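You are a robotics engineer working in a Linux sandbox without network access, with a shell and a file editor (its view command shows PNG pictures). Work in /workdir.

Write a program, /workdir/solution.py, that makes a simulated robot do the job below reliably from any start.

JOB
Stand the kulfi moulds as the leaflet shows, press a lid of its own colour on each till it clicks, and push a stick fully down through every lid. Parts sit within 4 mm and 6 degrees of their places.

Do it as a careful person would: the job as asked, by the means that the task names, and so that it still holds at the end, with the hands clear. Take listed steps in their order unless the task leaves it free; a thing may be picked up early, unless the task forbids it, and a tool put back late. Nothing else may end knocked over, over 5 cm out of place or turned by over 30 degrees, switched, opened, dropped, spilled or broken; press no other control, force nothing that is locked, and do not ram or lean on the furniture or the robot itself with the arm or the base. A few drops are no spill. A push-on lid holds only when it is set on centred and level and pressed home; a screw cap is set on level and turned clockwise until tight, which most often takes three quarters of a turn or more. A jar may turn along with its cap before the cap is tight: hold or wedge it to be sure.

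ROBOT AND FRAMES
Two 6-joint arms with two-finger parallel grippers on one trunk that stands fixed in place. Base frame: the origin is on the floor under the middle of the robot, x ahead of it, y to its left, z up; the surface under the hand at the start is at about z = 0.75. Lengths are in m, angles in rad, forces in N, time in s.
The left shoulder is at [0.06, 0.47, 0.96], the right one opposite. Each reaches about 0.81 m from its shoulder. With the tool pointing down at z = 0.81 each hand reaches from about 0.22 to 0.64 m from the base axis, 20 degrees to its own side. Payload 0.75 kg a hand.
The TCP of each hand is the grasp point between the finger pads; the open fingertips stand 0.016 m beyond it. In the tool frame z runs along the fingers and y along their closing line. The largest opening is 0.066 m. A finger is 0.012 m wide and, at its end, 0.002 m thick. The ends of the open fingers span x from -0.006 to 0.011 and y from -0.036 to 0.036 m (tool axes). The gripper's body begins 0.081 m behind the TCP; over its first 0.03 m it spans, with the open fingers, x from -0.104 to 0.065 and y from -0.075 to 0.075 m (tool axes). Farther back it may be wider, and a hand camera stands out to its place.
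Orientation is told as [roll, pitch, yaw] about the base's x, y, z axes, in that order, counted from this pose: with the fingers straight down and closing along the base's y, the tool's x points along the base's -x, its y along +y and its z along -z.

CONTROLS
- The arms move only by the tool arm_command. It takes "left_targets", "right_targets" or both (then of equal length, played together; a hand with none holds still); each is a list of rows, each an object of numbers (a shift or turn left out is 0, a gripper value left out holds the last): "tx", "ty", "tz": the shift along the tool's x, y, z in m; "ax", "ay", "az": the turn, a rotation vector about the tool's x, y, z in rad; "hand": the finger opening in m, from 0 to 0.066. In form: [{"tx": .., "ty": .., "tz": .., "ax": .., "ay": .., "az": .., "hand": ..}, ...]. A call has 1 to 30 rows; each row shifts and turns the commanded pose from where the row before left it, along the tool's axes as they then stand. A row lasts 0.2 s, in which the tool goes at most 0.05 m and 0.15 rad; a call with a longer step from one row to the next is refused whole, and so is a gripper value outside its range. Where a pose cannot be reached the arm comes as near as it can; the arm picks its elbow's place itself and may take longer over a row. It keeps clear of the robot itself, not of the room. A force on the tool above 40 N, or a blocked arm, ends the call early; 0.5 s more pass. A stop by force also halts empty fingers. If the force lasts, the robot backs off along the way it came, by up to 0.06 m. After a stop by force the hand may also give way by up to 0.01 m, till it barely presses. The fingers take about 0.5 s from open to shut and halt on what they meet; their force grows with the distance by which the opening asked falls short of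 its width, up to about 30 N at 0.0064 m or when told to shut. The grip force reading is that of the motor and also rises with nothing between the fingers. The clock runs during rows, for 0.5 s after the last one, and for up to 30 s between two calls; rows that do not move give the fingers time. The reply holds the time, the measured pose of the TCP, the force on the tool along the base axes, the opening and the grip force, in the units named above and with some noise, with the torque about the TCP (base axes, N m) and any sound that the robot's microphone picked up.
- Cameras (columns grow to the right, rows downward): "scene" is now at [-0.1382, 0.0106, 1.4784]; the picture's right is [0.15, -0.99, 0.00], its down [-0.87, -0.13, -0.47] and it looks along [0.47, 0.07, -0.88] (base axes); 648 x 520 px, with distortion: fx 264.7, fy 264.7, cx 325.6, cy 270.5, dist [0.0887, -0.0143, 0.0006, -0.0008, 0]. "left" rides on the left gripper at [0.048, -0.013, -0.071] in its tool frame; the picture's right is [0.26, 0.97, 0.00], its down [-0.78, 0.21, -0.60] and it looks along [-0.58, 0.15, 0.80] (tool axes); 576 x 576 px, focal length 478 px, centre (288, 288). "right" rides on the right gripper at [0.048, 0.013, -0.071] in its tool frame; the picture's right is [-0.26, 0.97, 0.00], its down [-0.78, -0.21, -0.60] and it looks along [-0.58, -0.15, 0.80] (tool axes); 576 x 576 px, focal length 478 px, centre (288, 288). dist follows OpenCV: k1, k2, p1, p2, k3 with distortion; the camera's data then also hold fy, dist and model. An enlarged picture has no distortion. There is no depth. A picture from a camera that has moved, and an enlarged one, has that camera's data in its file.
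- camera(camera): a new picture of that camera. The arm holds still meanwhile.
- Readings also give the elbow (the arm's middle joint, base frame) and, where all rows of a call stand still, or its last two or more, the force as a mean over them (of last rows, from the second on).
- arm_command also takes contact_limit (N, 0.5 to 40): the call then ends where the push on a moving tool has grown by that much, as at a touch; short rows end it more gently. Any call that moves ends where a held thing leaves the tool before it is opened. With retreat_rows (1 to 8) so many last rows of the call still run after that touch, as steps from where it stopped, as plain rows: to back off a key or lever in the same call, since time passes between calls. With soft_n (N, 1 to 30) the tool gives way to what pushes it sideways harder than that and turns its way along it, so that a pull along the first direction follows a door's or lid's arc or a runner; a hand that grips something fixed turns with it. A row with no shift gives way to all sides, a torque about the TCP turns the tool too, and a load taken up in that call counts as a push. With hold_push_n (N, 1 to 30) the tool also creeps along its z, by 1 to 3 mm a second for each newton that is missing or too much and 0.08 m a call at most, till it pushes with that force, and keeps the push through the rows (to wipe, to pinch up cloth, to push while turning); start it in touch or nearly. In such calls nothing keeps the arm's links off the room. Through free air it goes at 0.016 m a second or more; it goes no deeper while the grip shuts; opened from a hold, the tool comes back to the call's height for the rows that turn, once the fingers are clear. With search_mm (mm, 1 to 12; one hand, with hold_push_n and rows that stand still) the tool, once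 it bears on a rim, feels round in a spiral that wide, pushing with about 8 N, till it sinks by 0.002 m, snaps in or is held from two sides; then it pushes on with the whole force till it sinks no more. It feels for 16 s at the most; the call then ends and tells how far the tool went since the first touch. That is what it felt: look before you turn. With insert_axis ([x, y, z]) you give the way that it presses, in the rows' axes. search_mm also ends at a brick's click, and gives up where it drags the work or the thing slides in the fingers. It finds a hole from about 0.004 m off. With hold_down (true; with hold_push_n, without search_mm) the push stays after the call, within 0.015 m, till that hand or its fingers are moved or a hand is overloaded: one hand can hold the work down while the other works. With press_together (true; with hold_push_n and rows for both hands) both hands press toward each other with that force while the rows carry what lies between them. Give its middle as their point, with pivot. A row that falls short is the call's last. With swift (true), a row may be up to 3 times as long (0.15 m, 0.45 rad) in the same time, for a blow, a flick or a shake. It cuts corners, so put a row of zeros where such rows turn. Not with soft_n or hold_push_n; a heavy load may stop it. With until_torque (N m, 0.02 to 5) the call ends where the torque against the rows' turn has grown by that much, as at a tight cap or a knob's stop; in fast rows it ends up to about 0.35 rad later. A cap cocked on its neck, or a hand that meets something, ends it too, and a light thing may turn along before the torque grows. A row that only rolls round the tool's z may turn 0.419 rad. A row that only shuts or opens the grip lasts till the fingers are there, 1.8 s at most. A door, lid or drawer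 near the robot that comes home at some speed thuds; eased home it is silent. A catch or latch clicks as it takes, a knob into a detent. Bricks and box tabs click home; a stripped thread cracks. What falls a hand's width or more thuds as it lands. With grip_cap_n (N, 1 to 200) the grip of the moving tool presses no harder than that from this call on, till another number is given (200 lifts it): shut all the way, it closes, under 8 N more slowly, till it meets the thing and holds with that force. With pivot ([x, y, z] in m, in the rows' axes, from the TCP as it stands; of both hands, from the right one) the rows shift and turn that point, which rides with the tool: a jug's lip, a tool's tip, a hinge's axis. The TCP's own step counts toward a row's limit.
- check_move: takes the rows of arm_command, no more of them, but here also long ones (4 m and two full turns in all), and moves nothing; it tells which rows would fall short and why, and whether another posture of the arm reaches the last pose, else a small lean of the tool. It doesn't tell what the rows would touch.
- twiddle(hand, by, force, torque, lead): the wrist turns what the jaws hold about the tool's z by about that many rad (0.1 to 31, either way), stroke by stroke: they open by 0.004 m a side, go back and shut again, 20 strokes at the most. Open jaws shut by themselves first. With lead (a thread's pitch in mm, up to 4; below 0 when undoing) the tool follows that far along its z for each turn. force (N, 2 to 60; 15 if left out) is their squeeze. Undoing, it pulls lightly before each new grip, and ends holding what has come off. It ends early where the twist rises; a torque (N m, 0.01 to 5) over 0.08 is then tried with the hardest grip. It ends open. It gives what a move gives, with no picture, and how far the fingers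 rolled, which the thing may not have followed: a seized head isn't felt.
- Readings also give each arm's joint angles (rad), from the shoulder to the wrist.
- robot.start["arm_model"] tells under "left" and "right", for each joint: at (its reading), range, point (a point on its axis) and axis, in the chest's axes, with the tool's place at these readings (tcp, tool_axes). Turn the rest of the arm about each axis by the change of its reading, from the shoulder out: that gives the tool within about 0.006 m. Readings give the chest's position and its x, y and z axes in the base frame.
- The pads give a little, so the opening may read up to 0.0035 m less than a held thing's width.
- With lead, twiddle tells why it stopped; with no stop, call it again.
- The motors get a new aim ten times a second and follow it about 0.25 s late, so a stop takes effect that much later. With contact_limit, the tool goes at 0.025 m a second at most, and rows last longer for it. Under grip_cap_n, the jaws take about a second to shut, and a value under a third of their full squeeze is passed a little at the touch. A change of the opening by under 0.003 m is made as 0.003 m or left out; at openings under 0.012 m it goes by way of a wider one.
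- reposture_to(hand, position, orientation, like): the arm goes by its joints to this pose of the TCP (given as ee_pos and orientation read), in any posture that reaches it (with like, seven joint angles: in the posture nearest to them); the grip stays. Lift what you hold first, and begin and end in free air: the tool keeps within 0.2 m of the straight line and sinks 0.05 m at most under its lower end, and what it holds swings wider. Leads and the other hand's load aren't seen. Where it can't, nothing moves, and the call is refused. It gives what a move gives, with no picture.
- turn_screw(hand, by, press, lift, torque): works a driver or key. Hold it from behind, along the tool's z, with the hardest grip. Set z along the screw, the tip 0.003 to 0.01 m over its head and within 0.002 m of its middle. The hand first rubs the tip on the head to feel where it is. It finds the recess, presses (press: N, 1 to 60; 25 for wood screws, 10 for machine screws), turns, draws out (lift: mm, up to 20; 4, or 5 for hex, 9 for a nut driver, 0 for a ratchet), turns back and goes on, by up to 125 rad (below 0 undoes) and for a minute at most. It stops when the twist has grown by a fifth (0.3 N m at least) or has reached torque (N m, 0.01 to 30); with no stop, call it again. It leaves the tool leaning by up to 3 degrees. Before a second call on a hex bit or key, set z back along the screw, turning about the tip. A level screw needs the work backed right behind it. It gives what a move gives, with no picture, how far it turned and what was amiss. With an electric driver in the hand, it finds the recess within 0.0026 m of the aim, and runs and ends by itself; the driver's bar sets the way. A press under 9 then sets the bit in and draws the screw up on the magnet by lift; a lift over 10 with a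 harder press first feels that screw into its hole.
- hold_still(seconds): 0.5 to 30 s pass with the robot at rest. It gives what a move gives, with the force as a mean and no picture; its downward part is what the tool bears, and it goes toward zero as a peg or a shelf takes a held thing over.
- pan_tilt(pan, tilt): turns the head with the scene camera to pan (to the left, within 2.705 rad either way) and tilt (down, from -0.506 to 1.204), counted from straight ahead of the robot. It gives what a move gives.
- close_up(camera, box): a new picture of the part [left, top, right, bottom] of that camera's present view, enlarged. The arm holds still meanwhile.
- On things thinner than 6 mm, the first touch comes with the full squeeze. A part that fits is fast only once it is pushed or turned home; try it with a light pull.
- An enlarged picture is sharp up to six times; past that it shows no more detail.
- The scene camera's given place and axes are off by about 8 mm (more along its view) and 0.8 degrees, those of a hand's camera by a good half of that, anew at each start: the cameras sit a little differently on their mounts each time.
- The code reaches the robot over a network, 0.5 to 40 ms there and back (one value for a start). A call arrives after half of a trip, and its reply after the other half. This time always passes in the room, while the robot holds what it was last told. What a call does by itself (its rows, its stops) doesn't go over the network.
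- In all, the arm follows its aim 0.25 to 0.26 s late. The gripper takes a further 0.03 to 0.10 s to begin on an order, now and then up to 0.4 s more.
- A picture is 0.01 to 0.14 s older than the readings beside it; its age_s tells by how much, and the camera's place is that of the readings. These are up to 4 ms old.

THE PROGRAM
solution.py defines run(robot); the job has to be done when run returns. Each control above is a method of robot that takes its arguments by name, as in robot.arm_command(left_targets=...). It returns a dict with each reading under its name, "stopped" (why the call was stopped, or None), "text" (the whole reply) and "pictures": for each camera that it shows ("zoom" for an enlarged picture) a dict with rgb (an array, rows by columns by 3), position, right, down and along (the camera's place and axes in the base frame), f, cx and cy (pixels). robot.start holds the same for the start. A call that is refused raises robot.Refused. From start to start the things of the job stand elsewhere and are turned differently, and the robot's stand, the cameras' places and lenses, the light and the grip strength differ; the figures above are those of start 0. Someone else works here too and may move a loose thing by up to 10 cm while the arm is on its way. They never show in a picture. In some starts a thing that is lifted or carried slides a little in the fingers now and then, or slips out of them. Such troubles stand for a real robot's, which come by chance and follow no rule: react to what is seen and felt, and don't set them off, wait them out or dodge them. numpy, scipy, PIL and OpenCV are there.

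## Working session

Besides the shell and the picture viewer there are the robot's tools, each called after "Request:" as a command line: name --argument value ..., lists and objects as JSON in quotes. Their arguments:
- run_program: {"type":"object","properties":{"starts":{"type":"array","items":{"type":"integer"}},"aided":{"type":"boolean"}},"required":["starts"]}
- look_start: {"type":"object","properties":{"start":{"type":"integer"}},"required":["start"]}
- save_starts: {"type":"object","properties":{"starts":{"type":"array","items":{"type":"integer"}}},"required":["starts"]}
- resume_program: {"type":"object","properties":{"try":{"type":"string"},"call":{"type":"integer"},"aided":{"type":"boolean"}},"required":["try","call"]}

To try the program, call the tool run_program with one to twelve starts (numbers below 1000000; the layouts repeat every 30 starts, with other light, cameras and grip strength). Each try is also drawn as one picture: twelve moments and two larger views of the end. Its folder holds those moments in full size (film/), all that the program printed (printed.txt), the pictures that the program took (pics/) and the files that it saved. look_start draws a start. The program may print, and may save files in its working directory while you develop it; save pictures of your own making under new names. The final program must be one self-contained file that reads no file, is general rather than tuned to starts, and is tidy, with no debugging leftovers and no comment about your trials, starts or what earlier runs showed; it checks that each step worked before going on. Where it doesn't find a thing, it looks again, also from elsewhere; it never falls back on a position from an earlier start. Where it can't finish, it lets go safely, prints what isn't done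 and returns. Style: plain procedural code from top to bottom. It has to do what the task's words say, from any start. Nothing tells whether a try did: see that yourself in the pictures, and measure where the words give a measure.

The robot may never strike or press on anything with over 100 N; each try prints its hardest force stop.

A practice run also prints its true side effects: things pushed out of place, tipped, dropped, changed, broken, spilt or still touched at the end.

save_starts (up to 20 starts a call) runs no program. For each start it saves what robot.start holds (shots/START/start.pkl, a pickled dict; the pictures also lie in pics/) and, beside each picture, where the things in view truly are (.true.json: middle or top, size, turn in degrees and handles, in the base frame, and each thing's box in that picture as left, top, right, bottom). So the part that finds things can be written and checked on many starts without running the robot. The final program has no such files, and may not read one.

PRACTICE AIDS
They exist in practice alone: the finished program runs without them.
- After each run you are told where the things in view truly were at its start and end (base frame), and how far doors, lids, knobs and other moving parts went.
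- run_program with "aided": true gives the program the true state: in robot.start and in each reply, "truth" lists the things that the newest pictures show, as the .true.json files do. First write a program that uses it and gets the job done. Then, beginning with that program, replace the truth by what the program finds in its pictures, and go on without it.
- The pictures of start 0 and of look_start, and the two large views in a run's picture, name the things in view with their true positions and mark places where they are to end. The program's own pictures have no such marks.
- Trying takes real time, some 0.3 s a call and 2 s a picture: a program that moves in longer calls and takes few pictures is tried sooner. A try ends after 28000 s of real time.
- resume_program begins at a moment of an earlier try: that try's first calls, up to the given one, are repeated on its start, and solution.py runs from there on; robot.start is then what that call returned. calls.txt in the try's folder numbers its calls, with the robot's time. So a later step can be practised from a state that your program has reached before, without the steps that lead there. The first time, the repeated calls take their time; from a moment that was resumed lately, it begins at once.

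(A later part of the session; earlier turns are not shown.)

```bash
cd /workdir && sed -n 521,1080p solution.py
```

```text
def settle(robot, arm, target, tolerance, point=(0, 0, 0)):
    """Move till the point (tool frame) is within tolerance of where it lies at target; height counts half."""
    for _ in range(7):
        if np.linalg.norm(miss_at(arm, target, point) * [1, 1, 0.5]) < tolerance \
                and np.linalg.norm(pose_gap(target, true_pose(arm))[3:5]) < DEG:
            return True
        if not move(robot, arm, target):
            return False
    return np.linalg.norm(miss_at(arm, target, point)) < 3 * tolerance


# ---------------------------------------------------------------- keeping clear of things

SWIVELS = np.array(sorted([-7, 7, *range(-120, 121, 15)], key=abs)) * DEG


def finger_points(opening, side):
    """Points along the edges of one finger, in the tool frame."""
    sections = np.array([[16, -1.4, 8.7, 0, 2], [0, -6.6, 11.7, 1.5, 8.4], [-35, -20, 23, 5, 24], [-52, -28, 28, 6, 27]])
    z = np.array([16, 8, 0, -12, -24, -35, -44, -52])
    low, high, inner, outer = (np.interp(-z, -sections[:, 0], sections[:, k]) for k in range(1, 5))
    points = np.concatenate([np.c_[x, y, z] for x in (low, high) for y in (inner, outer)]) * MM
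    return (points + [0, opening / 2, 0]) * [1, side, 1]


def hand_points(arm, opening):
    """Points on the outside of the hand and of what it holds, in the tool frame."""
    camera = np.copysign(13, arm["mount"][1, 3])
    body = [(x, y, z) for x, z in ((20, -73), (-18, -73), (0, -73), (31, -95), (-38, -95)) for y in np.linspace(-76, 76, 13)]
    body += [(x, camera + y, z) for x, z in ((48, -69), (63, -76), (62, -88), (45, -92)) for y in (-11, 0, 11)]
    body += [(x, y, z) for x, z in ((25, -120), (25, -150), (25, -200), (-75, -95), (-112, -100)) for y in (-25, 0, 25)]
    return np.concatenate([finger_points(opening, 1), finger_points(opening, -1), np.array(body) * MM])


def held_points(kind, grip):
    walls = ROUND[kind]["walls"][0]
    return apply(grip, np.concatenate([arc(UP * z, np.interp(z, walls[::2], walls[1::2]))[::4, :3]
                                       for z in np.linspace(0, ROUND[kind]["height"], 4)]))


def obstacles(world, *apart):
    """Upright prisms, as rows of x, y, yaw, half length, half width, corner radius and top."""
    rows = [[0, 0, 0, 0, 0, 0, BOARD - 1]]
    for part in without(standing(world), apart):
        T = part["pose"]
        if part["kind"] in BOXES:
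            length, width, height = BOXES[part["kind"]]
            rows.append([T[0, 3], T[1, 3], np.arctan2(T[1, 0], T[0, 0]), length, width, 0, T[2, 3] + height])
        else:
            shape = ROUND[part["kind"]]
            axis = T[:3, 2] * shape["top rings"][-1][0]
            middle = T[:3, 3] + axis / 2
            top = middle[2] + abs(axis[2]) / 2 + shape["radius"] * np.hypot(T[0, 2], T[1, 2])
            rows.append([*middle[:2], np.arctan2(axis[1], axis[0]), np.hypot(*axis[:2]) / 2, 0, shape["radius"], top])
    return np.array(rows)


def clearance(points, prisms):
    x, y, yaw, length, width, radius, top = prisms.T
    dx, dy = points[:, :1] - x, points[:, 1:2] - y
    along, across = np.abs(dx * np.cos(yaw) + dy * np.sin(yaw)) - length, np.abs(dy * np.cos(yaw) - dx * np.sin(yaw)) - width
    aside = np.hypot(np.maximum(along, 0), np.maximum(across, 0)) - radius
    return np.hypot(np.maximum(aside, 0), np.maximum(points[:, 2:] - top, 0)).min()


def raised(pose, height):
    return frame(UP * height) @ pose


def within_reach(arm, pose):
    """The pose, drawn in toward the shoulder as far as the elbow needs."""
    wrist = wrist_of(arm["side"], pose)
    reach = np.sqrt(LINKS[0] ** 2 + LINKS[1] ** 2 + 2 * LINKS[0] * LINKS[1] * np.cos(EASY_BEND))
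    excess = max(0, 1 - np.sqrt(max(reach ** 2 - wrist[2] ** 2, 0)) / np.hypot(wrist[0], wrist[1]))
    return frame(-excess * wrist * [1, 1, 0]) @ pose


def travel(robot, world, arm, end):
    """Go to the pose end: up, across at the lowest height that is clear of everything and suits the joints, and down."""
    points, prisms = hand_points(arm, arm["opening"]), obstacles(world)
    if arm["holds"]:
        points = np.r_[points, held_points(arm["holds"]["kind"], grip_of(arm))]
    start, margin, route = true_pose(arm), 0.018 + np.sqrt(arm["error spread"][8, 8]), None
    for height in min(start[2, 3], end[2, 3]) + np.arange(0, 0.4, 0.015):
        corners = [within_reach(arm, raised(pose, height - pose[2, 3])) if height > pose[2, 3] else pose
                   for pose in (start, end)]
        poses = [between(arm, *corners, share) for share in np.linspace(0, 1, 25)]
        if all(clearance(apply(pose, points), prisms) > margin for pose in poses):
            smooth = all(workable(solve(arm, pose, 1)) for pose in poses[1:-1])
            route = corners if smooth or not route else route
            if smooth:
                break
    if not route:
        return False
    stops = [arm["q"]] + [solve(arm, pose) for pose in (*route, end)]
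    path = [q for k, pace in enumerate((0.02, 0.03, 0.018)) for q in leg(arm, stops[k], stops[k + 1], pace)]
    return drive(robot, arm, path)


def tool_pose(point, yaw, tilt, axes=np.eye(3)):
    """The TCP's pose with the pads at point and the fingers leaning by tilt toward yaw, counted in those axes."""
    R = axes @ turn(UP * yaw) @ turn([0, -tilt, 0]) @ DOWN
    return frame(point - R @ PAD, R)


def upright(pose):
    return pose[2, 2] > 0.8


def strain(q):
    """How ill a posture suits fine work."""
    slack = np.minimum(q - JOINT_RANGES[0], JOINT_RANGES[1] - q)
    return ((max(0, 0.75 - q[2]) / 0.16) ** 2 + (max(0, 0.6 - q[4]) / 0.2) ** 2 + 0.6 * q[3] ** 2
            + np.sum((np.maximum(0, EASY_SLACK - slack) / 0.04) ** 2))


def stance(arm, place, height, tilt, opening, rise, prisms, margin=1):
    """The cost and pose of the best way to hold a part that is at place, and to move straight up from there by rise.

    The pads are at that height of the part, and the fingers lean from its axis by tilt.
    """
    points, point, best = hand_points(arm, opening), apply(place, UP * height), (np.inf, None)
    ahead = point - SHOULDERS[arm["side"]] if upright(place) else -np.sign(tilt) * UP
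    across = np.cross(place[:3, 2], ahead)
    across /= np.linalg.norm(across)
    for swivel in SWIVELS:
        pose = tool_pose(point, swivel, tilt, np.c_[np.cross(across, place[:3, 2]), across, place[:3, 2]])
        outside = apply(pose, points)
        room = min(clearance(outside, prisms), outside[points[:, 2] < -0.06, 2].min() - BOARD)
        cost = swivel ** 2 + (max(0, 0.02 - room) / 0.005) ** 2
        if room < 0.002 + 0.004 * margin or outside[:, 2].min() < BOARD - MM or cost > best[0]:
            continue
        for level in (rise, 0):
            q = solve(arm, raised(pose, level), 1)
            cost += strain(q) if workable(q, 0.05 * margin) else np.inf
            if cost > best[0]:
                break
        if cost < best[0]:
            best = (cost, pose)
    return best


# ---------------------------------------------------------------- looking

# How far a part may be from where it is thought to be: on its support, as the hand sees it, and in the fingers.
FLAT = spread(0.002, 0.002, 0.0002, 0.002, 0.002, 0.001)
STANDING = spread(0.002, 0.002, 0.001, 0.005, 0.005, 0.001)
LEANING = spread(0.003, 0.003, 0.003, 0.05, 0.05, 0.001)
TUMBLED = spread(0.005, 0.005, 0.003, 0.07, 0.07, 0.07)
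SLID = spread(0.006, 0.006, 0.0002, 0.0005, 0.0005, 0.04)
SLIPPED = spread(0.002, 0.0002, 0.002, 0.01, 0.05, 0.01)
FINGER_EDGES = np.array([[8.7, 0.2, 16], [-1.4, 0, 15.2], [11.7, 8.4, 0], [-11.4, 2.7, -14]]) * MM


def cover_hand(view, arm, body):
    """Mask the pixels of the fingers, and of the hand's body and the forearm if asked."""
    mask, pose = view["mask"], true_pose(arm)
    groups = [finger_points(arm["opening"], side) for side in (1, -1)]
    if body:
        points, ball = hand_points(arm, arm["opening"]), 0.055 * np.r_[np.eye(3), -np.eye(3)]
        elbow = SHOULDERS[arm["side"]] + turn(UP * arm["q"][0]) @ turn([0, arm["q"][1], 0]) @ [LINKS[0], 0, 0]
        groups += [points[(points[:, 2] < -0.05) & (points[:, 2] > -0.1) & (points[:, 0] > -0.05)],
                   np.r_[points[(points[:, 2] < -0.06) & (np.abs(points[:, 1]) < 0.03)], ball - UP * LINKS[2]],
                   np.r_[ball - UP * LINKS[2], ball + apply(np.linalg.inv(pose), elbow)]]
    for points in groups:
        hull = cv2.convexHull(np.clip(project(view, apply(pose, points)), -9000, 9000).astype(np.int32))
        cv2.fillConvexPoly(mask, hull, 1)
        cv2.polylines(mask, [hull], True, 1, 12)


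def hand_picture(robot, arm, box=None):
    reply = robot.close_up(camera=arm["side"], box=box) if box else robot.camera(camera=arm["side"])
    view = make_view(reply["pictures"]["zoom" if box else arm["side"]])
    take_pose(arm, view["pose"] @ np.linalg.inv(arm["stated mount"]))
    return view


def calibrate_mount(robot, arm):
    """Find where the hand's camera truly sits from the outline of the open fingertips."""
    view = hand_picture(robot, arm)
    view["pose"] = arm["stated mount"]
    tips = [(FINGER_EDGES + [0, arm["opening"] / 2, 0]) * [1, side, 1] for side in (1, -1)]
    edges = np.concatenate([line(tip[a], tip[b], 0.0013)[1:] for tip in tips for a, b in ((0, 1), (0, 2), (1, 3))])
    motion, _, share = fit(view, lambda T: shifted(edges, T), view["pose"][:3, 3], spread(*[0.0045] * 3, *[0.007] * 3))
    if share > 0.7:
        arm["mount"] = np.linalg.inv(motion) @ arm["stated mount"]
    return share > 0.7


def renew(arm, block, kept):
    """Keep only a share of what is known about one block of the arm's errors."""
    keep = np.ones(len(ERRORS))
    keep[block] = kept
    arm["error"] = arm["error"] * keep
    arm["error spread"] = arm["error spread"] * np.outer(keep, keep) + np.diag((1 - keep ** 2) * ERRORS ** 2)


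def absorb(arm, H, measured, covariance):
    prior = H @ arm["error spread"] @ H.T
    gain = arm["error spread"] @ H.T @ np.linalg.inv(prior)
    arm["error"] = arm["error"] + gain @ measured
    arm["error spread"] = arm["error spread"] - gain @ (prior - covariance) @ gain.T


def without(parts, group):
    return [part for part in parts if not any(part is other for other in group)]


def standing(world):
    return [part for part in world["parts"] if not part.get("held")]


def with_contents(world, holder):
    return [holder] + [part for part in standing(world) if part.get("in") is holder]


def stack_at(world, point):
    """The mould that stands on the same vertical as point, with its lid and stick."""
    return [part for part in standing(world)
            if part["kind"] in ROUND and np.linalg.norm(part["pose"][:2, 3] - point[:2]) < 0.012]


def shift_group(group, motion):
    for part in group:
        part["pose"] = motion @ part["pose"]


def in_hand(arm):
    """The held part, as a list, with its pose brought up to date."""
    if not arm["holds"]:
        return []
    arm["holds"]["pose"] = true_pose(arm) @ grip_of(arm)
    return [arm["holds"]]


def hand_view(robot, arm, box=None):
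    view = hand_picture(robot, arm, box)
    view["pose"] = true_pose(arm) @ arm["mount"]
    cover_hand(view, arm, False)
    return view


def look(view, world, arm, reach=0.3):
    """Correct the arm's estimate, and the view's pose, by the parts in a hand view. False if they don't fit."""
    read, J = kinematics(arm["side"], arm["q"])
    renew(arm, POSTURE, np.exp(-(np.linalg.norm(pose_gap(read, arm["seen at"]) * [1, 1, 1, 0.2, 0.2, 0.2]) + MM) / 0.15))
    arm["seen at"] = read
    view["pose"] = true_pose(arm) @ arm["mount"]
    H, pivot = error_map(J), read[:3, 3]
    near = [part for part in standing(world) if part["kind"] != "leaflet"
            and np.linalg.norm(part["pose"][:2, 3] - pivot[:2]) < reach]
    outline = outline_of(view, near, in_hand(arm))
    count = len(outline(np.eye(4)))
    if count < 30:
        return True
    for doubt in (0, 0, 4) if count > 120 else (0, 0):
        prior = arm["error spread"].copy()
        prior[POSTURE, POSTURE] += doubt * spread(*ERRORS[POSTURE])
        motion, covariance, share = fit(view, outline, pivot, H @ prior @ H.T)
        if share > 0.55:
            break
    if share > 0.45:
        arm["error spread"] = prior
        absorb(arm, H, twist_of(np.linalg.inv(motion), pivot), covariance)
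        view["pose"] = true_pose(arm) @ arm["mount"]
    return share > 0.45


def refit(view, world, group, prior, others=()):
    """Correct the poses of a group of parts, as one, by a view. Returns whether they were seen there."""
    outline = outline_of(view, group, without(standing(world), group) + list(others))
    pivot = apply(group[0]["pose"], UP * part_height(group[0]))
    motion, _, share = fit(view, outline, pivot, prior)
    seen = share > (0.36 if group[0]["kind"] == "stick" else 0.5)
    if seen:
        shift_group(group, motion)
    return seen


def refit_rack(view, world, others=()):
    """Correct the rack by a head view, and then each mould in it, as they have some play. False if it isn't there."""
    group = with_contents(world, world["rack"])
    seen = refit(view, world, group, SLID, others)
    for part in group if seen else []:
        if part["kind"] == "mould":
            refit(view, world, stack_at(world, part["pose"][:3, 3]), FLAT, others)
    return seen


def see_held(view, world, arm, from_hand):
    """Correct the pose of the held part by a hand view or a head view. Returns whether it was seen."""
    pose = true_pose(arm)
    H = error_map(kinematics(arm["side"], arm["q"])[1]) * (not from_hand)
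    H[:3, 15:18] = H[3:, 18:] = pose[:3, :3]
    outline = outline_of(view, in_hand(arm), standing(world))
    pivot, best = apply(pose, PAD), (0, None, None, None)
    for doubt in (0, 1, 9) if from_hand else (0, 1, 4) if arm["holds"]["kind"] == "stick" else (0,):
        prior = arm["error spread"].copy()
        prior[GRIP, GRIP] += doubt * SLIPPED
        motion, covariance, share = fit(view, outline, pivot, H @ prior @ H.T)
        if share > best[0] + 0.08 * bool(doubt):
            best = (share, prior, motion, covariance)
        if share > 0.8:
            break
    share, prior, motion, covariance = best
    if share > 0.5:
        arm["error spread"] = prior
        absorb(arm, H, twist_of(motion, pivot), covariance)
    return share > 0.5


def head_view(robot, world, point, radius):
    """An enlarged picture from the head's camera of what lies within radius of point."""
    box = box_around(world["lens"], world["head fix"] @ world["head"], point, radius)
    view = make_view(robot.close_up(camera="scene", box=box)["pictures"]["zoom"])
    view["pose"] = world["head fix"] @ view["pose"]
    return view


def side_views(robot, world, arm, point):
    """Enlarged pictures of point from the parked arm, if that can make out the things there."""
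    views = []
    for other in without(world["arms"], [arm]):
        if other["parked"] and not other["holds"]:
            view = hand_view(robot, other, box_around(other["lens"], true_pose(other) @ other["mount"], point, 0.13))
            if look(view, world, other, 1.0):
                cover_hand(view, arm, True)
                views.append(view)
    return views


# ---------------------------------------------------------------- finding things with the head's camera

TABLE = (np.array([0.55, 0.0, BOARD]), np.array([0.3, 0.6]))    # middle and half size of the region to search
HEAD = spread(0.008, 0.006, 0.008, 0.012, 0.012, 0.012)
TURNS = np.arange(-42, 43, 6) * DEG


def facing(view, pose, rings):
    """For each ring (z, r) of a round part at pose, points on the side that the view shows."""
    eye = apply(np.linalg.inv(pose), view["pose"][:3, 3])
    return [apply(pose, arc(UP * z, radius, np.arctan2(eye[1], eye[0]), 1.1)[:, :3]) for z, radius in rings]


def band_scores(view, pose, offsets):
    """For a mould at pose plus each offset, how clearly its band is more colourful than the steel above and below."""
    collar, band, body = (np.ptp(sample(view["image"], project(view, ring[2:-2:2] + offsets[:, None])), axis=2).mean(1)
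                          for ring in facing(view, pose, [(0.092, 0.023), (0.073, 0.0215), (0.05, 0.018)]))
    return np.clip((band - np.maximum(collar, body)) / 200, 0, 0.4)


def scan(view, group, region, yaws):
    """Likely places on the board for a group of parts, as motions with the best first."""
    middle, half = region
    origin = frame(group[0]["pose"][:3, 3] * [-1, -1, 0])
    steps = np.arange(-0.075, 0.075, 0.005) + 0.0025
    offsets = np.array([[x, y, 0] for x in steps for y in steps])
    outline, found = outline_of(view, group), []
    for x in np.arange(0.075 - half[0], half[0], 0.15) + middle[0]:
        for y in np.arange(0.075 - half[1], half[1], 0.15) + middle[1]:
            for yaw in yaws:
                motion = frame((x, y, 0), turn(UP * yaw)) @ origin
                edges = outline(motion)
                if len(edges) >= 30:
                    edges = edges[::max(1, len(edges) // 90)]
                    scores = match_scores(view, edges, edges[:, :3] + offsets[:, None], 3)
                    if group[0]["kind"] == "mould":
                        scores += band_scores(view, motion @ group[0]["pose"], offsets)
                    grid = scores.reshape(len(steps), -1)
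                    peaks = np.flatnonzero((grid == cv2.dilate(grid, np.ones((7, 7)))) & (grid > 0.1))
                    found += [(scores[k], frame(offsets[k]) @ motion) for k in peaks]
    motions, spots = [], np.zeros((0, 3))
    for _, motion in sorted(found, key=lambda item: -item[0]):
        spot = apply(motion, group[0]["pose"][:3, 3])
        if (np.linalg.norm(spots - spot, axis=1) > 0.02).all():
            motions, spots = motions + [motion], np.r_[spots, [spot]]
    return motions


def close_view(robot, world, part):
    """A sharp head picture that shows the part; one that was taken in this survey serves again."""
    size = max(BOXES.get(part["kind"], [0.07]))
    middle = apply(part["pose"], UP * part_height(part) / 2)
    for view in world["views"]:
        if in_picture(view, project(view, middle), view["f"] * size / np.linalg.norm(middle - view["pose"][:3, 3])):
            return view
    world["views"].append(head_view(robot, world, middle, max(0.2, 1.4 * size)))
    return world["views"][-1]


def confirm(robot, world, group, prior, least):
    """Fit a group of parts to a close view, and correct their poses if they are seen there."""
    view, pivot = close_view(robot, world, group[0]), group[0]["pose"][:3, 3]
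    outline = outline_of(view, group, without(standing(world), group))
    motion, _, share = fit(view, outline, pivot, prior)
    shown = len(outline(motion)) / max(1, len(outline_of(view, group)(motion)))
    if share < least or shown < 0.3:
        return False
    shift_group(group, motion)
    return True


def level_head(robot, world, rack):
    """Find the rack and take it as the datum that corrects the head camera's stated pose."""
    overview = head_view(robot, world, TABLE[0], 0.62)
    for motion in scan(overview, [rack], TABLE, TURNS)[:4]:
        trial = dict(rack, pose=motion @ rack["pose"])
        pivot, lever = trial["pose"][:3, 3], np.eye(6)
        lever[:3, 3:] = np.cross(np.eye(3), pivot - overview["pose"][:3, 3]).T
        prior, before = lever @ HEAD @ lever.T + SLID, trial["pose"]
        if confirm(robot, world, [trial], prior, 0.55):
            seen = twist_of(trial["pose"] @ np.linalg.inv(before), pivot)
            world["head fix"] = np.linalg.inv(twist(lever @ HEAD @ lever.T @ np.linalg.solve(prior, seen), pivot))
            rack["pose"] = world["head fix"] @ trial["pose"]
            return True
    return False


def colour_of(robot, world, part):
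    view = close_view(robot, world, part)
    points = np.concatenate(facing(view, part["pose"], ROUND[part["kind"]]["paint"]))
    for other in without(standing(world), [part]):
        points = points[~hidden(points, view["pose"][:3, 3], other)]
    return colour_at(view, points)


def find_holder(robot, world, overview, kind):
    """Look for the rack, a block or the leaflet where it was last seen, and then all over the table."""
    known, least = [part for part in world["parts"] if part["kind"] == kind], 0.48 if kind == "rack" else 0.6
    if known:
        group = with_contents(world, known[0])
        if confirm(robot, world, group, SLID, least):
            return True
        world["parts"] = without(world["parts"], group)
    else:
        group = [{"kind": kind, "pose": frame(TABLE[0])}]
        inmate, sockets = SOCKETS.get(kind, (None, []))
        group += [{"kind": inmate, "pose": frame(TABLE[0] + socket), "in": group[0]} for socket in sockets]
    heading, found = np.arctan2(*group[0]["pose"][1::-1, 0]), False
    for motion in scan(overview, group, (TABLE[0] + [0.15 * (kind == "leaflet"), 0, 0], TABLE[1]), TURNS - heading)[:5]:
        trial = [dict(part, pose=motion @ part["pose"]) for part in group]
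        found = confirm(robot, world, trial, SLID, least)
        if found:
            shift_group(group, trial[0]["pose"] @ np.linalg.inv(group[0]["pose"]))
            break
    if found or known:
        world["parts"] += group
    return found


def missing(world, kind):
    return len(HOLES) - sum(part["kind"] == kind for part in world["parts"])


def seats(world, kind):
    """Where a part of this kind may sit in or on another: the holder and the pose."""
    for part in standing(world):
        if SOCKETS.get(part["kind"], [None])[0] == kind:
            yield from ((part, part["pose"] @ frame(socket)) for socket in SOCKETS[part["kind"]][1])
    yield from ((None, world["rack"]["pose"] @ frame(hole + UP * HOME[kind])) for hole in HOLES)


def part_at(world, kind, pose):
    return next((part for part in standing(world) if part["kind"] == kind
                 and np.linalg.norm(part["pose"][:3, 3] - pose[:3, 3]) < 0.015), None)


def add_if_seen(robot, world, part, prior):
    seen = confirm(robot, world, [part], prior, 0.7 if part["kind"] != "stick" else 0.42 if part["in"] else 0.6)
    if seen and part["kind"] != "stick":
        seen = part["colour"] = colour_of(robot, world, part)
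    if seen:
        world["parts"].append(part)
    return bool(seen)


def find_on(robot, world, overview, kind, rest, region):
    """Add the parts of this kind that are not known yet and rest in that way anywhere in the region."""
    model, tries = {"kind": kind, "pose": frame(region[0]) @ rest}, 0
    for motion in scan(overview, [model], region, [0] if upright(rest) else np.arange(0, 360, 10) * DEG):
        part = {"kind": kind, "pose": motion @ model["pose"]}
        middle = apply(part["pose"], UP * part_height(part) / 2)[None]
        if not 0.6 * min(ROUND[kind]["radius"], part_height(part) / 2) < clearance(middle, obstacles(world)) < 0.2 \
                or any(hidden(middle + UP * 0.01, overview["pose"][:3, 3], other)[0]
                       for other in standing(world) if other["kind"] != "stick"):
            continue
        tries += not add_if_seen(robot, world, part, SLID if upright(rest) else TUMBLED)
        if tries == 5 or not missing(world, kind):
            break


def find_loose(robot, world, overview, kind):
    """Add the parts of this kind that are not known yet: on the board, in a seat, on a box, or fallen over."""
    if missing(world, kind) and kind != "stick":
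        find_on(robot, world, overview, kind, np.eye(4), TABLE)
    for prior in (FLAT,) if kind == "stick" else (FLAT, LEANING):
        for holder, pose in list(seats(world, kind)):
            if missing(world, kind) and not part_at(world, kind, pose):
                add_if_seen(robot, world, {"kind": kind, "pose": pose, "in": holder}, prior)
    tops = [(apply(box["pose"], UP * part_height(box)), (0.15, 0.15)) for box in standing(world)
            if box["kind"] in ("mould block", "rack")]
    rests = {"mould": [(LYING, region) for region in [TABLE] + tops] + [(np.eye(4), region) for region in tops],
             "lid": [(np.eye(4), region) for region in tops], "stick": []}
    for rest, region in rests[kind]:
        if missing(world, kind):
            find_on(robot, world, overview, kind, rest, region)


def find_from_the_sides(robot, world):
    """Look for missing moulds and lids with the cameras of the parked hands."""
    for arm in world["arms"]:
        if (missing(world, "mould") or missing(world, "lid")) and arm["parked"] and not arm["holds"]:
            view = hand_view(robot, arm)
            if look(view, world, arm, 1.0):
                world["views"] = [view]
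                for kind in ("mould", "lid"):
                    find_loose(robot, world, view, kind)


def read_leaflet(robot, world):
    """The colours that the leaflet's view from above gives the holes, or None."""
    leaflet = next(part for part in world["parts"] if part["kind"] == "leaflet")
    view = head_view(robot, world, apply(leaflet["pose"] @ CARD, DISCS.mean(0)), 0.15)
    colours = [colour_at(view, apply(leaflet["pose"] @ CARD, arc(disc, 0.0065)[:, :3])) for disc in DISCS]
    return colours if all(colours) else None


def survey(robot, world, pan):
    """Find all things anew from the head. Returns whether the rack, the leaflet and every part were seen."""
    robot.pan_tilt(pan=pan, tilt=0.85)
    picture = robot.camera(camera="scene")["pictures"]["scene"]
    world["lens"], world["head"], world["views"] = lens_of(picture), make_view(picture)["pose"], []
    if not world["rack"]:
        rack = {"kind": "rack", "pose": frame(TABLE[0])}
        if not level_head(robot, world, rack):
            return False
        world["parts"], world["rack"], world["views"] = [rack], rack, []
    overview = head_view(robot, world, world["rack"]["pose"][:3, 3] + [0.03, 0, 0], 0.62)
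    found = [find_holder(robot, world, overview, kind) for kind in BOXES]
    refit_rack(close_view(robot, world, world["rack"]), world)
    for part in standing(world):
        if part["kind"] in ROUND and part.get("in") is not world["rack"] and not confirm(robot, world, [part], FLAT, 0.5):
            world["parts"] = without(world["parts"], [part])
    for kind in ROUND:
        find_loose(robot, world, overview, kind)
    for part in standing(world):
        if part["kind"] in ("mould", "lid") and not part.get("colour"):
            part["colour"] = colour_of(robot, world, part)
    if found[-1] and not world["colours"]:
        world["colours"] = read_leaflet(robot, world)
    find_from_the_sides(robot, world)
    return found[0] and bool(world["colours"]) and not any(missing(world, kind) for kind in ROUND)


def look_round(robot, world):
    """Survey the table with the hands out of the way; where something is missing, again with the head turned."""
    park(robot, world, world["arms"])
    for pan in (0.0, 0.25, -0.25):
```

```bash
cd /workdir && sed -n 1081,1651p solution.py
```

```text
        done, world["views"] = survey(robot, world, pan), []
        if done:
            break


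# ---------------------------------------------------------------- choosing how to carry a part

# For each kind: the heights at which to grip it, the opening to approach with, and how far it must rise to come free.
GRIPS = {"mould": ((0.086,), OPEN, 0.050), "lid": ((0.0115,), OPEN, 0.025), "stick": ((0.070, 0.095, 0.120), 0.026, 0.040)}
TILTS = np.array([20, 12, 28, 4, 36, 41, 45, 48, 51, 53, 55, -8, 58, 62, 68]) * DEG
# A lying mould is gripped at these heights and tilts to stand it up, or at any of the others to move it first.
LYING_HEIGHTS = (0.086, 0.072, 0.058, 0.044)
RIGHTING_TILTS = np.array([45, 52, 60, 68, 76, 84]) * DEG
SHIFTING_TILTS = np.array([80, -80, 95, -95, 65, -65, 110, -110, 125, -125]) * DEG
DETOUR = 8      # the cost of setting a part down on the way, to take it anew
SHELTER = 0.09  # a mould, which can roll, is best set down this far in from the outer things


def plan(world, arm, part, source, target, rise):
    """The cheapest way for the arm to take the part from the pose source and set it at target, from rise above."""
    heights, opening, lift = GRIPS[part["kind"]]
    tilts, prisms, best = TILTS, obstacles(world, part, *below(world, target)), {"cost": np.inf}
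    if not upright(source):
        heights, tilts = LYING_HEIGHTS, RIGHTING_TILTS if upright(target) else SHIFTING_TILTS
    for height in heights:
        for tilt in tilts:
            cost = ((tilt - tilts[0]) / (16 * DEG)) ** 2 * upright(target) + abs(height - heights[0]) / 0.02
            if cost < best["cost"]:
                there, put = stance(arm, target, height, tilt, opening, rise, prisms)
                cost += there
            if cost < best["cost"]:
                here, take = stance(arm, source, height, tilt, opening, lift, prisms)
                if cost + here < best["cost"]:
                    best = {"cost": cost + here, "arm": arm, "part": part, "height": height,
                            "take": take, "put": put, "via": None}
    return best


def below(world, target):
    """The mould, if any, that a lid or stick at target belongs to."""
    return [part for part in stack_at(world, target[:3, 3]) if part["kind"] == "mould"]


def outline_of_boxes(world):
    corners = [apply(part["pose"], np.multiply(BOXES[part["kind"]], (a, b, 0)))[:2]
               for part in world["parts"] if part["kind"] in BOXES for a in (-1, 1) for b in (-1, 1)]
    return cv2.convexHull(np.float32(corners))


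def shelter(hull, point):
    """How far a point lies within the outline of the boxes, and so at least from the table's edge."""
    return min(cv2.pointPolygonTest(hull, point[:2].tolist(), True), SHELTER)


def free_spots(world, count):
    """Poses on free places among the things on the board; sheltered ones that suit both arms come first."""
    hull, prisms, rated, spots = outline_of_boxes(world), obstacles(world), [], []
    for spot in (np.array([x, y, BOARD]) for x in np.arange(0.25, 0.7, 0.005) for y in np.arange(-0.35, 0.36, 0.01)):
        inside = shelter(hull, spot)
        if inside > 0.003 and clearance(spot[None], prisms) > 0.047:
            rated.append((max(np.linalg.norm(spot - s) for s in SHOULDERS.values()) - inside, spot))
    for _, spot in sorted(rated, key=lambda item: item[0]):
        if len(spots) < count and all(np.linalg.norm(spot - other) > 0.03 for other in spots):
            spots.append(spot)
    return [frame(spot) for spot in spots]


def cheapest(ways):
    return min(ways, key=lambda way: way["cost"], default={"cost": np.inf})


def best_way(world, part, source, target, rise):
    return cheapest(plan(world, arm, part, source, target, rise) for arm in world["arms"])


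def choose(world, parts, target, rise):
    """The best way to bring one of the upright parts to target, directly or by way of a free spot."""
    best = cheapest(best_way(world, part, part["pose"], target, rise) for part in parts)
    if best["cost"] > 1.5 * DETOUR and parts[0]["kind"] != "stick":
        for spot in free_spots(world, 10):
            exposure = (1 - shelter(outline_of_boxes(world), spot[:3, 3]) / SHELTER) * (parts[0]["kind"] == "mould")
            rest = best_way(world, parts[0], spot, target, rise)["cost"] + DETOUR * (1 + 0.7 * exposure)
            for part in parts:
                if rest < best["cost"] and not part.get("relayed"):
                    way = best_way(world, part, part["pose"], spot, 0.02)
                    best = cheapest([best, dict(way, cost=way["cost"] + rest, via=spot)])
    return best


def choose_righting(world, mould):
    """The best way to stand a lying mould on a free spot, or else to lay it where that can be done."""
    spots, prisms = free_spots({"parts": without(world["parts"], [mould])}, 14), obstacles(world, mould)
    best = cheapest(dict(best_way(world, mould, mould["pose"], spot, 0.02), via=spot) for spot in spots)
    if best["cost"] < 4 * DETOUR:
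        return best
    for spot in spots:
        for heading in np.arange(0, 360, 45) * DEG:
            bed = spot @ frame(axes=turn(UP * heading)) @ LYING
            if clearance(held_points("mould", bed), prisms) > 0.02:
                way = best_way(world, mould, mould["pose"], bed, 0.02)
                if way["cost"] + DETOUR < best["cost"]:
                    rest = best_way(world, mould, bed, spot, 0.02)["cost"] + DETOUR
                    best = cheapest([best, dict(way, cost=way["cost"] + rest, via=bed)])
    return best


def easiest(arm, point, opening, prisms):
    """The cost and pose of the easiest stance, at any tilt, with the pads at point."""
    return min((stance(arm, frame(point), 0, tilt, opening, 0.01, prisms, 0) for tilt in TILTS), key=lambda item: item[0])


def hooked_in(arm, foot, prisms):
    """The best pose with the tips of the shut fingers in the hole of a lid at foot, or None."""
    pose = easiest(arm, foot + UP * (BOSS + PAD[2]), 0, prisms)[1]
    return None if pose is None else frame(foot + UP * BOSS - pose[:3, :3] @ FINGER_CORNER, pose[:3, :3])


def choose_sliding(world, lid):
    """The best way to draw a lid over the board, by its hole, to where it is easier to grasp."""
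    place, prisms, hull, best = lid["pose"][:3, 3], obstacles(world, lid), outline_of_boxes(world), {"cost": np.inf}
    arm = min(world["arms"], key=lambda arm: np.linalg.norm(place - SHOULDERS[arm["side"]]))
    take, grip = hooked_in(arm, place, prisms), UP * GRIPS["lid"][0][0]
    if take is None or place[2] > BOARD + 0.005:
        return best
    worthwhile = easiest(arm, place + grip, OPEN, prisms)[0] - 3
    for end in (place + turn(UP * angle) @ [0.05, 0, 0] for angle in np.arange(0, 360, 30) * DEG):
        if clearance(np.linspace(place, end, 4)[1:], prisms) > ROUND["lid"]["radius"] + 0.003 \
                and shelter(hull, end) > min(shelter(hull, place), -0.04):
            cost, put = easiest(arm, end + grip, OPEN, prisms)[0], hooked_in(arm, end, prisms)
            if cost < min(worthwhile, best["cost"]) and put is not None \
                    and clearance(apply(between(arm, take, put, 0.5), hand_points(arm, 0)), prisms) > 0.003:
                best = {"cost": cost, "arm": arm, "part": lid, "take": take, "put": put, "slide": True}
    return best


# ---------------------------------------------------------------- picking up and setting down

def park(robot, world, arms):
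    """Take the arms out of the way; an empty hand turns its camera toward the middle of the table."""
    for arm in arms:
        if not arm["parked"]:
            shoulder = SHOULDERS[arm["side"]]
            inward = -np.sign(shoulder[1])
            yaw, tilt = (0, np.clip(grip_tilt(arm), 0, 45 * DEG)) if arm["holds"] else (inward * 70 * DEG, 38 * DEG)
            arm["parked"] = travel(robot, world, arm, tool_pose(shoulder + [0.30, inward * 0.04, 0.10], yaw, tilt))
            if not arm["holds"] and arm["opening"] < OPEN - 2 * MM:
                set_fingers(robot, arm, OPEN)


def viewpoint(world, arm, pose):
    """A pose a little back from pose and well clear of everything, from which the hand's camera sees the place."""
    pose, prisms = pose @ frame(-0.04 * UP), obstacles(world)
    while clearance(apply(pose, hand_points(arm, arm["opening"])), prisms) < 0.016 + np.sqrt(arm["error spread"][8, 8]):
        pose = raised(pose, 0.005)
    return within_reach(arm, pose)


def pads_on(part, height, R):
    return frame(apply(part["pose"], UP * height) - R @ PAD, R)


def get_bearings(robot, world, arm, pose):
    """Before an arm's first task: calibrate its camera, and correct it by a wide view from above pose."""
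    for rise in (0.08, 0.05, 0.11):
        travel(robot, world, arm, within_reach(arm, raised(viewpoint(world, arm, pose) @ frame(-0.04 * UP), rise)))
        if calibrate_mount(robot, arm) and look(hand_view(robot, arm), world, arm):
            return True
    arm["mount"] = arm["stated mount"]
    return False


def sight(robot, world, arm, part):
    view = hand_view(robot, arm)
    return look(view, world, arm) and refit(view, world, [part], STANDING if part["pose"][2, 2] > 0.999 else TUMBLED)


def grasp(robot, world, arm, part, height, R):
    """Close the fingers on the part at that height. Returns whether it is between them."""
    if arm["opening"] < OPEN - 2 * MM:
        set_fingers(robot, arm, OPEN)
    if not (travel(robot, world, arm, viewpoint(world, arm, pads_on(part, height, R))) and sight(robot, world, arm, part)):
        return False
    if GRIPS[part["kind"]][1] < OPEN:
        set_fingers(robot, arm, GRIPS[part["kind"]][1])
    if not (travel(robot, world, arm, raised(pads_on(part, height, R), 0.006)) and sight(robot, world, arm, part)):
        return False
    pose = pads_on(part, height, true_pose(arm)[:3, :3])
    return settle(robot, arm, pose, 1.2 * MM, PAD) and close_on(robot, arm, part, height)


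def close_on(robot, arm, part, height):
    arm["grip"] = np.linalg.inv(true_pose(arm)) @ part["pose"]
    arm["grip"][1, 3] -= apply(arm["grip"], UP * height)[1]
    renew(arm, GRIP, 0)
    set_fingers(robot, arm, 0)
    arm["holds"], part["held"], part["in"] = part, True, None
    return still_holds(arm)


def still_holds(arm):
    """Whether the fingers are as far apart as the held part is wide; if not, the part counts as let go."""
    if arm["holds"] and not 0.45 < arm["opening"] / (2 * ROUND[arm["holds"]["kind"]]["radius"]) < 1.2:
        in_hand(arm)[0]["held"], arm["holds"] = False, None
    return bool(arm["holds"])


def pick_up(robot, world, way):
    arm, part = way["arm"], way["part"]
    if not grasp(robot, world, arm, part, way["height"], way["take"][:3, :3]):
        return False
    move(robot, arm, raised(true_pose(arm), GRIPS[part["kind"]][2]), free=False)
    return still_holds(arm) and see_held(hand_view(robot, arm), world, arm, True)


def grip_tilt(arm):
    """How far the fingers lean when the held part is upright."""
    axis = grip_of(arm)[:3, 2]
    return np.arctan2(-axis[0], -axis[2])


def holding_at(arm, foot, R=None):
    """The TCP's pose that stands the held part upright with its foot there."""
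    grip, R = grip_of(arm), true_pose(arm)[:3, :3] if R is None else R
    R = Rotation.align_vectors([UP], [R @ grip[:3, 2]])[0].as_matrix() @ R
    return frame(foot - R @ grip[:3, 3], R)


def delivery(world, arm, target, rise):
    """The best pose from which the arm can stand what it holds at target, or None."""
    height, prisms = apply(np.linalg.inv(grip_of(arm)), PAD)[2], obstacles(world, *below(world, target))
    return stance(arm, target, height, grip_tilt(arm), GRIPS[arm["holds"]["kind"]][1], rise, prisms, 0)[1]


def take_aim(far_views, view, world, arm, base):
    """Correct what is known of the arm, the held part and its base by views from afar and the hand's own view.

    Each far view moves along with the base, so that it shows the held part as against that. False if they don't fit.
    """
    seen = look(view, world, arm)
    if base["kind"] in ROUND:
        stack = stack_at(world, base["pose"][:3, 3])
        for k, each in enumerate(far_views + [view]):
            before, group = base["pose"], [base] if each is view else stack
            refit(each, world, group, STANDING if each is view else FLAT, in_hand(arm))
            shift_group(without(stack, group) + far_views[:k], base["pose"] @ np.linalg.inv(before))
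    seen = see_held(view, world, arm, True) and seen
    return any([see_held(each, world, arm, False) for each in far_views]) or seen


def hover(robot, world, arm, base, point, gap, tolerance):
    """Hold the part upright, with its foot by gap above a point of base, and check that with both cameras."""
    target = apply(base["pose"], point)
    pose = delivery(world, arm, frame(target), gap)
    above = target + UP * (gap + 0.02)
    if pose is None or not travel(robot, world, arm, within_reach(arm, holding_at(arm, above, pose[:3, :3]))):
        return False
    for attempt in range(5):
        if not still_holds(arm):
            return False
        head = head_view(robot, world, target + UP * 0.03, 0.2 if attempt == 0 else 0.12)
        cover_hand(head, arm, True)
        if attempt == 0 and base["kind"] != "board" and not refit_rack(head, world, in_hand(arm)):
            return False
        far_views = side_views(robot, world, arm, target + UP * 0.01) if arm["holds"]["kind"] == "stick" else []
        if not take_aim(far_views + [head], hand_view(robot, arm), world, arm, base):
            return False
        target = apply(base["pose"], point)
        miss = in_hand(arm)[0]["pose"][:3, 3] - target - UP * gap
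        if attempt and np.linalg.norm(miss * [1, 1, 0.2]) < tolerance * (1 + attempt / 4):
            return True
        settle(robot, arm, holding_at(arm, target + UP * gap), tolerance * 0.7, grip_of(arm)[:3, 3])
    return False


def lower(robot, arm, foot):
    """Lower the held part straight down to foot. Returns how far short of that it stays."""
    move(robot, arm, holding_at(arm, foot), pace=0.007, free=False)
    if not still_holds(arm):
        return np.inf
    return in_hand(arm)[0]["pose"][2, 3] - foot[2]


def let_go(robot, arm, pose, holder):
    """Open the fingers; the part is then expected at pose."""
    part, arm["holds"] = arm["holds"], None
    part.update({"held": False, "pose": pose, "in": holder})
    set_fingers(robot, arm, min(OPEN, arm["opening"] + 0.004))
    set_fingers(robot, arm, GRIPS[part["kind"]][1])
    return part


def sits_right(robot, world, arm, part, most_off, most_lean):
    """Look whether a part that was just let go stands where it is expected."""
    view, trial = hand_view(robot, arm), dict(part)
    look(view, world, arm)
    if not refit(view, {"parts": without(world["parts"], [part])}, [trial], LEANING):
        return False
    top = UP * part_height(part)
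    off, lean = apply(trial["pose"], top) - apply(part["pose"], top), np.arccos(min(1, trial["pose"][2, 2]))
    right = np.linalg.norm(off) < most_off and lean < most_lean
    part["pose"] = frame(off * [1, 1, 0]) @ part["pose"] if right else trial["pose"]
    return right


def set_on_board(robot, world, arm, spot):
    if not hover(robot, world, arm, {"kind": "board", "pose": spot}, np.zeros(3), 0.010, 0.003) \
            or lower(robot, arm, spot[:3, 3] - UP * 0.003) > 0.008:
        return False
    part = let_go(robot, arm, spot, None)
    move(robot, arm, true_pose(arm) @ frame(-0.025 * UP))
    return sits_right(robot, world, arm, part, 0.008, 5 * DEG)


def set_down(robot, world, arm, pose):
    """Lower the hand to about pose, till what it holds rests on something, and let go."""
    travel(robot, world, arm, within_reach(arm, raised(pose, 0.015)))
    look(hand_view(robot, arm), world, arm)
    for height in np.arange(0.006, -0.02, -0.003):
        move(robot, arm, raised(pose, height), pace=0.007, free=False)
        if not still_holds(arm) or true_pose(arm)[2, 3] > pose[2, 3] + height + 0.003:
            break
    if arm["holds"]:
        let_go(robot, arm, in_hand(arm)[0]["pose"], None)
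    return move(robot, arm, true_pose(arm) @ frame(-0.025 * UP))


def put_away(robot, world, arm):
    """Put what the arm holds on a free spot of the board."""
    spots = free_spots(world, 14)
    spot = next((spot for spot in spots if delivery(world, arm, spot, 0.01) is not None), None)
    if spot is not None:
        set_on_board(robot, world, arm, spot)
    if arm["holds"] and spots:
        part, pose = in_hand(arm)[0], true_pose(arm)
        points = held_points(part["kind"], part["pose"])
        shift = (spots[0] if spot is None else spot)[:3, 3] - [*points[:, :2].mean(0), points[:, 2].min()]
        set_down(robot, world, arm, frame(shift) @ pose)


def slide(robot, world, way):
    """Hook the shut fingertips in a lid's hole and draw it along. Returns whether it is then seen where it was to go."""
    arm, lid, planned = way["arm"], way["part"], way["part"]["pose"][:3, 3]
    if not (travel(robot, world, arm, viewpoint(world, arm, way["take"])) and sight(robot, world, arm, lid)):
        return False
    set_fingers(robot, arm, 0)
    take, put = (frame(lid["pose"][:3, 3] - planned) @ way[key] for key in ("take", "put"))
    if not (travel(robot, world, arm, raised(take, 0.012)) and sight(robot, world, arm, lid)):
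        return False
    settle(robot, arm, raised(take, 0.006), 0.0015, FINGER_CORNER)
    path = [solve(arm, take)] * 4 + leg(arm, solve(arm, take), solve(arm, put), 0.006)
    drive(robot, arm, path, free=False, push=[4] * len(path))
    lid["pose"] = frame(apply(true_pose(arm), FINGER_CORNER) * [1, 1, 0] + UP * BOARD)
    move(robot, arm, raised(true_pose(arm), 0.025), free=False)
    set_fingers(robot, arm, OPEN)
    return sits_right(robot, world, arm, lid, 0.008, 5 * DEG)


def carry_out(robot, world, way):
    """Slide the part, or pick it up and set it down if the way has a stop."""
    if "slide" in way:
        return slide(robot, world, way)
    arm, part, via = way["arm"], way["part"], way["via"]
    relay = upright(part["pose"])
    if not pick_up(robot, world, way):
        return False
    if via is None:
        return True
    part["relayed"] = relay
    return set_on_board(robot, world, arm, via) if upright(via) else set_down(robot, world, arm, way["put"])


def fetch(robot, world, kind, colour, foot, rise):
    """Get a fitting part into a hand that can stand it with its foot there. Returns that arm, or None."""
    target = frame(foot)
    for _ in range(8):
        arm = next((arm for arm in world["arms"] if arm["holds"]), None)
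        if arm and (arm["holds"]["kind"], arm["holds"].get("colour")) == (kind, colour) \
                and (kind == "stick" or delivery(world, arm, target, rise) is not None):
            return arm
        if arm:
            put_away(robot, world, arm)
        parts = [part for part in standing(world) if part["kind"] == kind and part.get("colour") == colour
                 and part.get("in") is not world["rack"]]
        parts = [part for part in parts if np.linalg.norm(part["pose"][:2, 3] - foot[:2]) < 0.03] or parts
        fallen = [part for part in parts if not upright(part["pose"])]
        way = choose(world, without(parts, fallen), target, rise) if len(parts) > len(fallen) else {"cost": np.inf}
        if way["cost"] == np.inf and kind == "mould":
            way = cheapest(choose_righting(world, part) for part in fallen)
        if way["cost"] == np.inf and kind == "lid":
            way = cheapest(choose_sliding(world, part) for part in parts)
        if way["cost"] == np.inf:
            return None
        arm = way["arm"]
        park(robot, world, without(world["arms"], [arm]))
        uncalibrated = arm["mount"] is arm["stated mount"]
        if not (get_bearings(robot, world, arm, way["take"]) if uncalibrated else carry_out(robot, world, way)):
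            return None
    return None


def press(robot, arm, pose, levels):
    """From pose, push straight down with each force in turn till something clicks or gives. Returns how far it sank."""
    q, clicks, force = solve(arm, pose), arm["clicks"], 0
    for level in levels:
        went = drive(robot, arm, [q] * 4, free=False, push=np.interp(range(4), (-1, 2), (force, level)))
        force, sunk = level * went, max(0, pose[2, 3] - true_pose(arm)[2, 3])
        if not went or arm["clicks"] > clicks or sunk > 0.012:
            break
    drive(robot, arm, [solve(arm, raised(pose, -0.7 * sunk))] * 3, free=False, push=[force / 2, 0, 0])
    return sunk


# ---------------------------------------------------------------- the steps of the job

LID_PUSH, STICK_PUSH = (6, 14, 19, 24, 29), (5, 9)
STICK_TOP_GRIP = 0.125


def stand_mould(robot, world, place):
    rack, point = world["rack"], place["hole"] + UP * HOME["mould"]
    there = part_at(world, "mould", rack["pose"] @ frame(point))
    if there and there["colour"] == place["colour"]:
        place["mould"], there["in"] = there, rack
        return True
    arm = fetch(robot, world, "mould", place["colour"], apply(rack["pose"], point), 0.07)
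    if not (arm and hover(robot, world, arm, rack, point, 0.068, 0.002)):
        return False
    home = apply(rack["pose"], point)
    if any(lower(robot, arm, home + UP * height) > 0.011 for height in (0.040, 0.012, -0.002)):
        return False
    mould = let_go(robot, arm, frame(home), rack)
    move(robot, arm, true_pose(arm) @ frame(-0.025 * UP))
    if not sits_right(robot, world, arm, mould, 0.004, 5 * DEG):
        mould["in"] = None
        return False
    place["mould"] = mould
    return True


def press_lid(robot, world, place):
    mould, rim = place["mould"], UP * ROUND["mould"]["height"]
    arm = fetch(robot, world, "lid", place["colour"], apply(mould["pose"], rim) - UP * 0.008, 0.025)
    if not (arm and hover(robot, world, arm, mould, rim, 0.012, 0.001)):
        return False
    home = apply(mould["pose"], rim) + UP * (HOME["lid"] - HOME["mould"]) - rim
    clicks = arm["clicks"]
    if any(lower(robot, arm, home + UP * height) > 0.009 for height in (0.008, -0.002)):
        return False
    lid = let_go(robot, arm, frame(home), world["rack"])
    R, top = true_pose(arm)[:3, :3], UP * ROUND["lid"]["height"]
    move(robot, arm, frame(apply(lid["pose"], top) + UP * 0.014 - R @ FINGER_CORNER, R))
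    if not sits_right(robot, world, arm, lid, 0.003, 4 * DEG):
        lid["in"] = None
        return False
    set_fingers(robot, arm, 0.024)
    for _ in range(3):
        pose = frame(apply(lid["pose"], top) - R @ FINGER_CORNER, R)
        settle(robot, arm, raised(pose, 0.005), 0.0015, FINGER_CORNER)
        if arm["clicks"] == clicks:
            press(robot, arm, pose, LID_PUSH)
        if arm["clicks"] > clicks:
            break
    move(robot, arm, raised(pose, 0.016), free=False)
    set_fingers(robot, arm, OPEN)
    if arm["clicks"] == clicks:
        lid["in"] = None
        return False
    place["lid"] = lid
    return True


def seat_stick(robot, world, arm, stick):
    """Take the stick near its top and push till it sinks no more. Returns whether it is then seen fully down."""
    home, R = stick["pose"], true_pose(arm)[:3, :3]
    for _ in range(4):
        settle(robot, arm, pads_on(stick, STICK_TOP_GRIP, R), 0.0015, PAD)
        sunk = press(robot, arm, true_pose(arm), STICK_PUSH) if close_on(robot, arm, stick, STICK_TOP_GRIP) else 0
        stick.update({"held": False, "pose": home, "in": world["rack"]})
        arm["holds"] = None
        set_fingers(robot, arm, GRIPS["stick"][1])
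        if sunk < 0.005:
            break
    move(robot, arm, raised(true_pose(arm), 0.025))
    return sits_right(robot, world, arm, stick, 0.007, 6 * DEG)


def push_stick(robot, world, place):
    lid = place["lid"]
    there = part_at(world, "stick", lid["pose"] @ frame(UP * (HOME["stick"] - HOME["lid"])))
    if there:
        place["stick"], there["in"] = there, world["rack"]
        return True
    arm = fetch(robot, world, "stick", None, apply(lid["pose"], UP * -0.016), 0.05)
    if not (arm and hover(robot, world, arm, lid, UP * BOSS, 0.007, 0.001)):
        return False
    mouth = apply(lid["pose"], UP * BOSS)
    home = mouth * [1, 1, 0] + UP * (BOARD + HOME["stick"])
    depth = min(apply(np.linalg.inv(grip_of(arm)), PAD)[2] - 0.02, mouth[2] - home[2])
    if any(lower(robot, arm, mouth - UP * down) > 0.0055 for down in (0.009, 0.018, depth)):
        return False
    stick = let_go(robot, arm, frame(home), world["rack"])
    if not seat_stick(robot, world, arm, stick):
        stick["in"] = None
        return False
    place["stick"] = stick
    return True


def recover(robot, world, drop):
    """After a step went wrong: get the hands clear and look at everything again."""
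    for arm in world["arms"]:
        if not still_holds(arm) and arm["opening"] < GRIPS["stick"][1]:
            set_fingers(robot, arm, GRIPS["stick"][1])
    look_round(robot, world)
    for arm in world["arms"]:
        if drop and arm["holds"]:
            put_away(robot, world, arm)


def do_job(robot, world, places):
    needs = "colour"
    for kind, step in (("mould", stand_mould), ("lid", press_lid), ("stick", push_stick)):
        for place in places * 2:
            for attempt in range(4 if needs in place and kind not in place else 0):
                done = step(robot, world, place)
                if done:
                    break
                recover(robot, world, attempt % 2 and kind != "stick")
        for arm in world["arms"]:
            if arm["holds"]:
                put_away(robot, world, arm)
        needs = kind


def unfinished(robot, world, places):
    """The parts that were not placed, or that a last look from the head doesn't show at their places."""
    view, left = head_view(robot, world, world["rack"]["pose"][:3, 3] + UP * 0.08, 0.17), []
    refit(view, world, with_contents(world, world["rack"]), SLID)
    for place in places:
        stack = [place[kind] for kind in ROUND if kind in place]
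        left += [f"{kind} ({place['name']})" for kind in ROUND if kind not in place]
        if stack and not refit(view, world, stack, FLAT):
            left.append(f"the {place['name']} mould is no longer seen as it was left")
    return left


def work(robot, world, places):
    try:
        do_job(robot, world, places)
    except robot.Refused as refusal:
        print("Stopped, as the robot refused a call:", refusal)
        for arm in world["arms"]:
            arm["aim"] = kinematics(arm["side"], arm["q"])[0]
            if still_holds(arm):
                put_away(robot, world, arm)
    park(robot, world, world["arms"])
    left = unfinished(robot, world, places)
    print("Not done: " + ", ".join(left) if left else "All six moulds stand in the rack with their lids and sticks.")


def run(robot):
    world = {"arms": [make_arm(robot, side) for side in SHOULDERS], "parts": [], "head fix": np.eye(4),
             "rack": None, "colours": None}
    look_round(robot, world)
    if not (world["rack"] and world["colours"]):
        print("Nothing is done: the rack or the leaflet was not found.")
        return
    names = [f"{row} {column}" for column in ("left", "middle", "right") for row in ("far", "near")]
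    work(robot, world, [{"hole": hole, "colour": colour, "name": name}
                        for hole, colour, name in zip(HOLES, world["colours"], names)])
```

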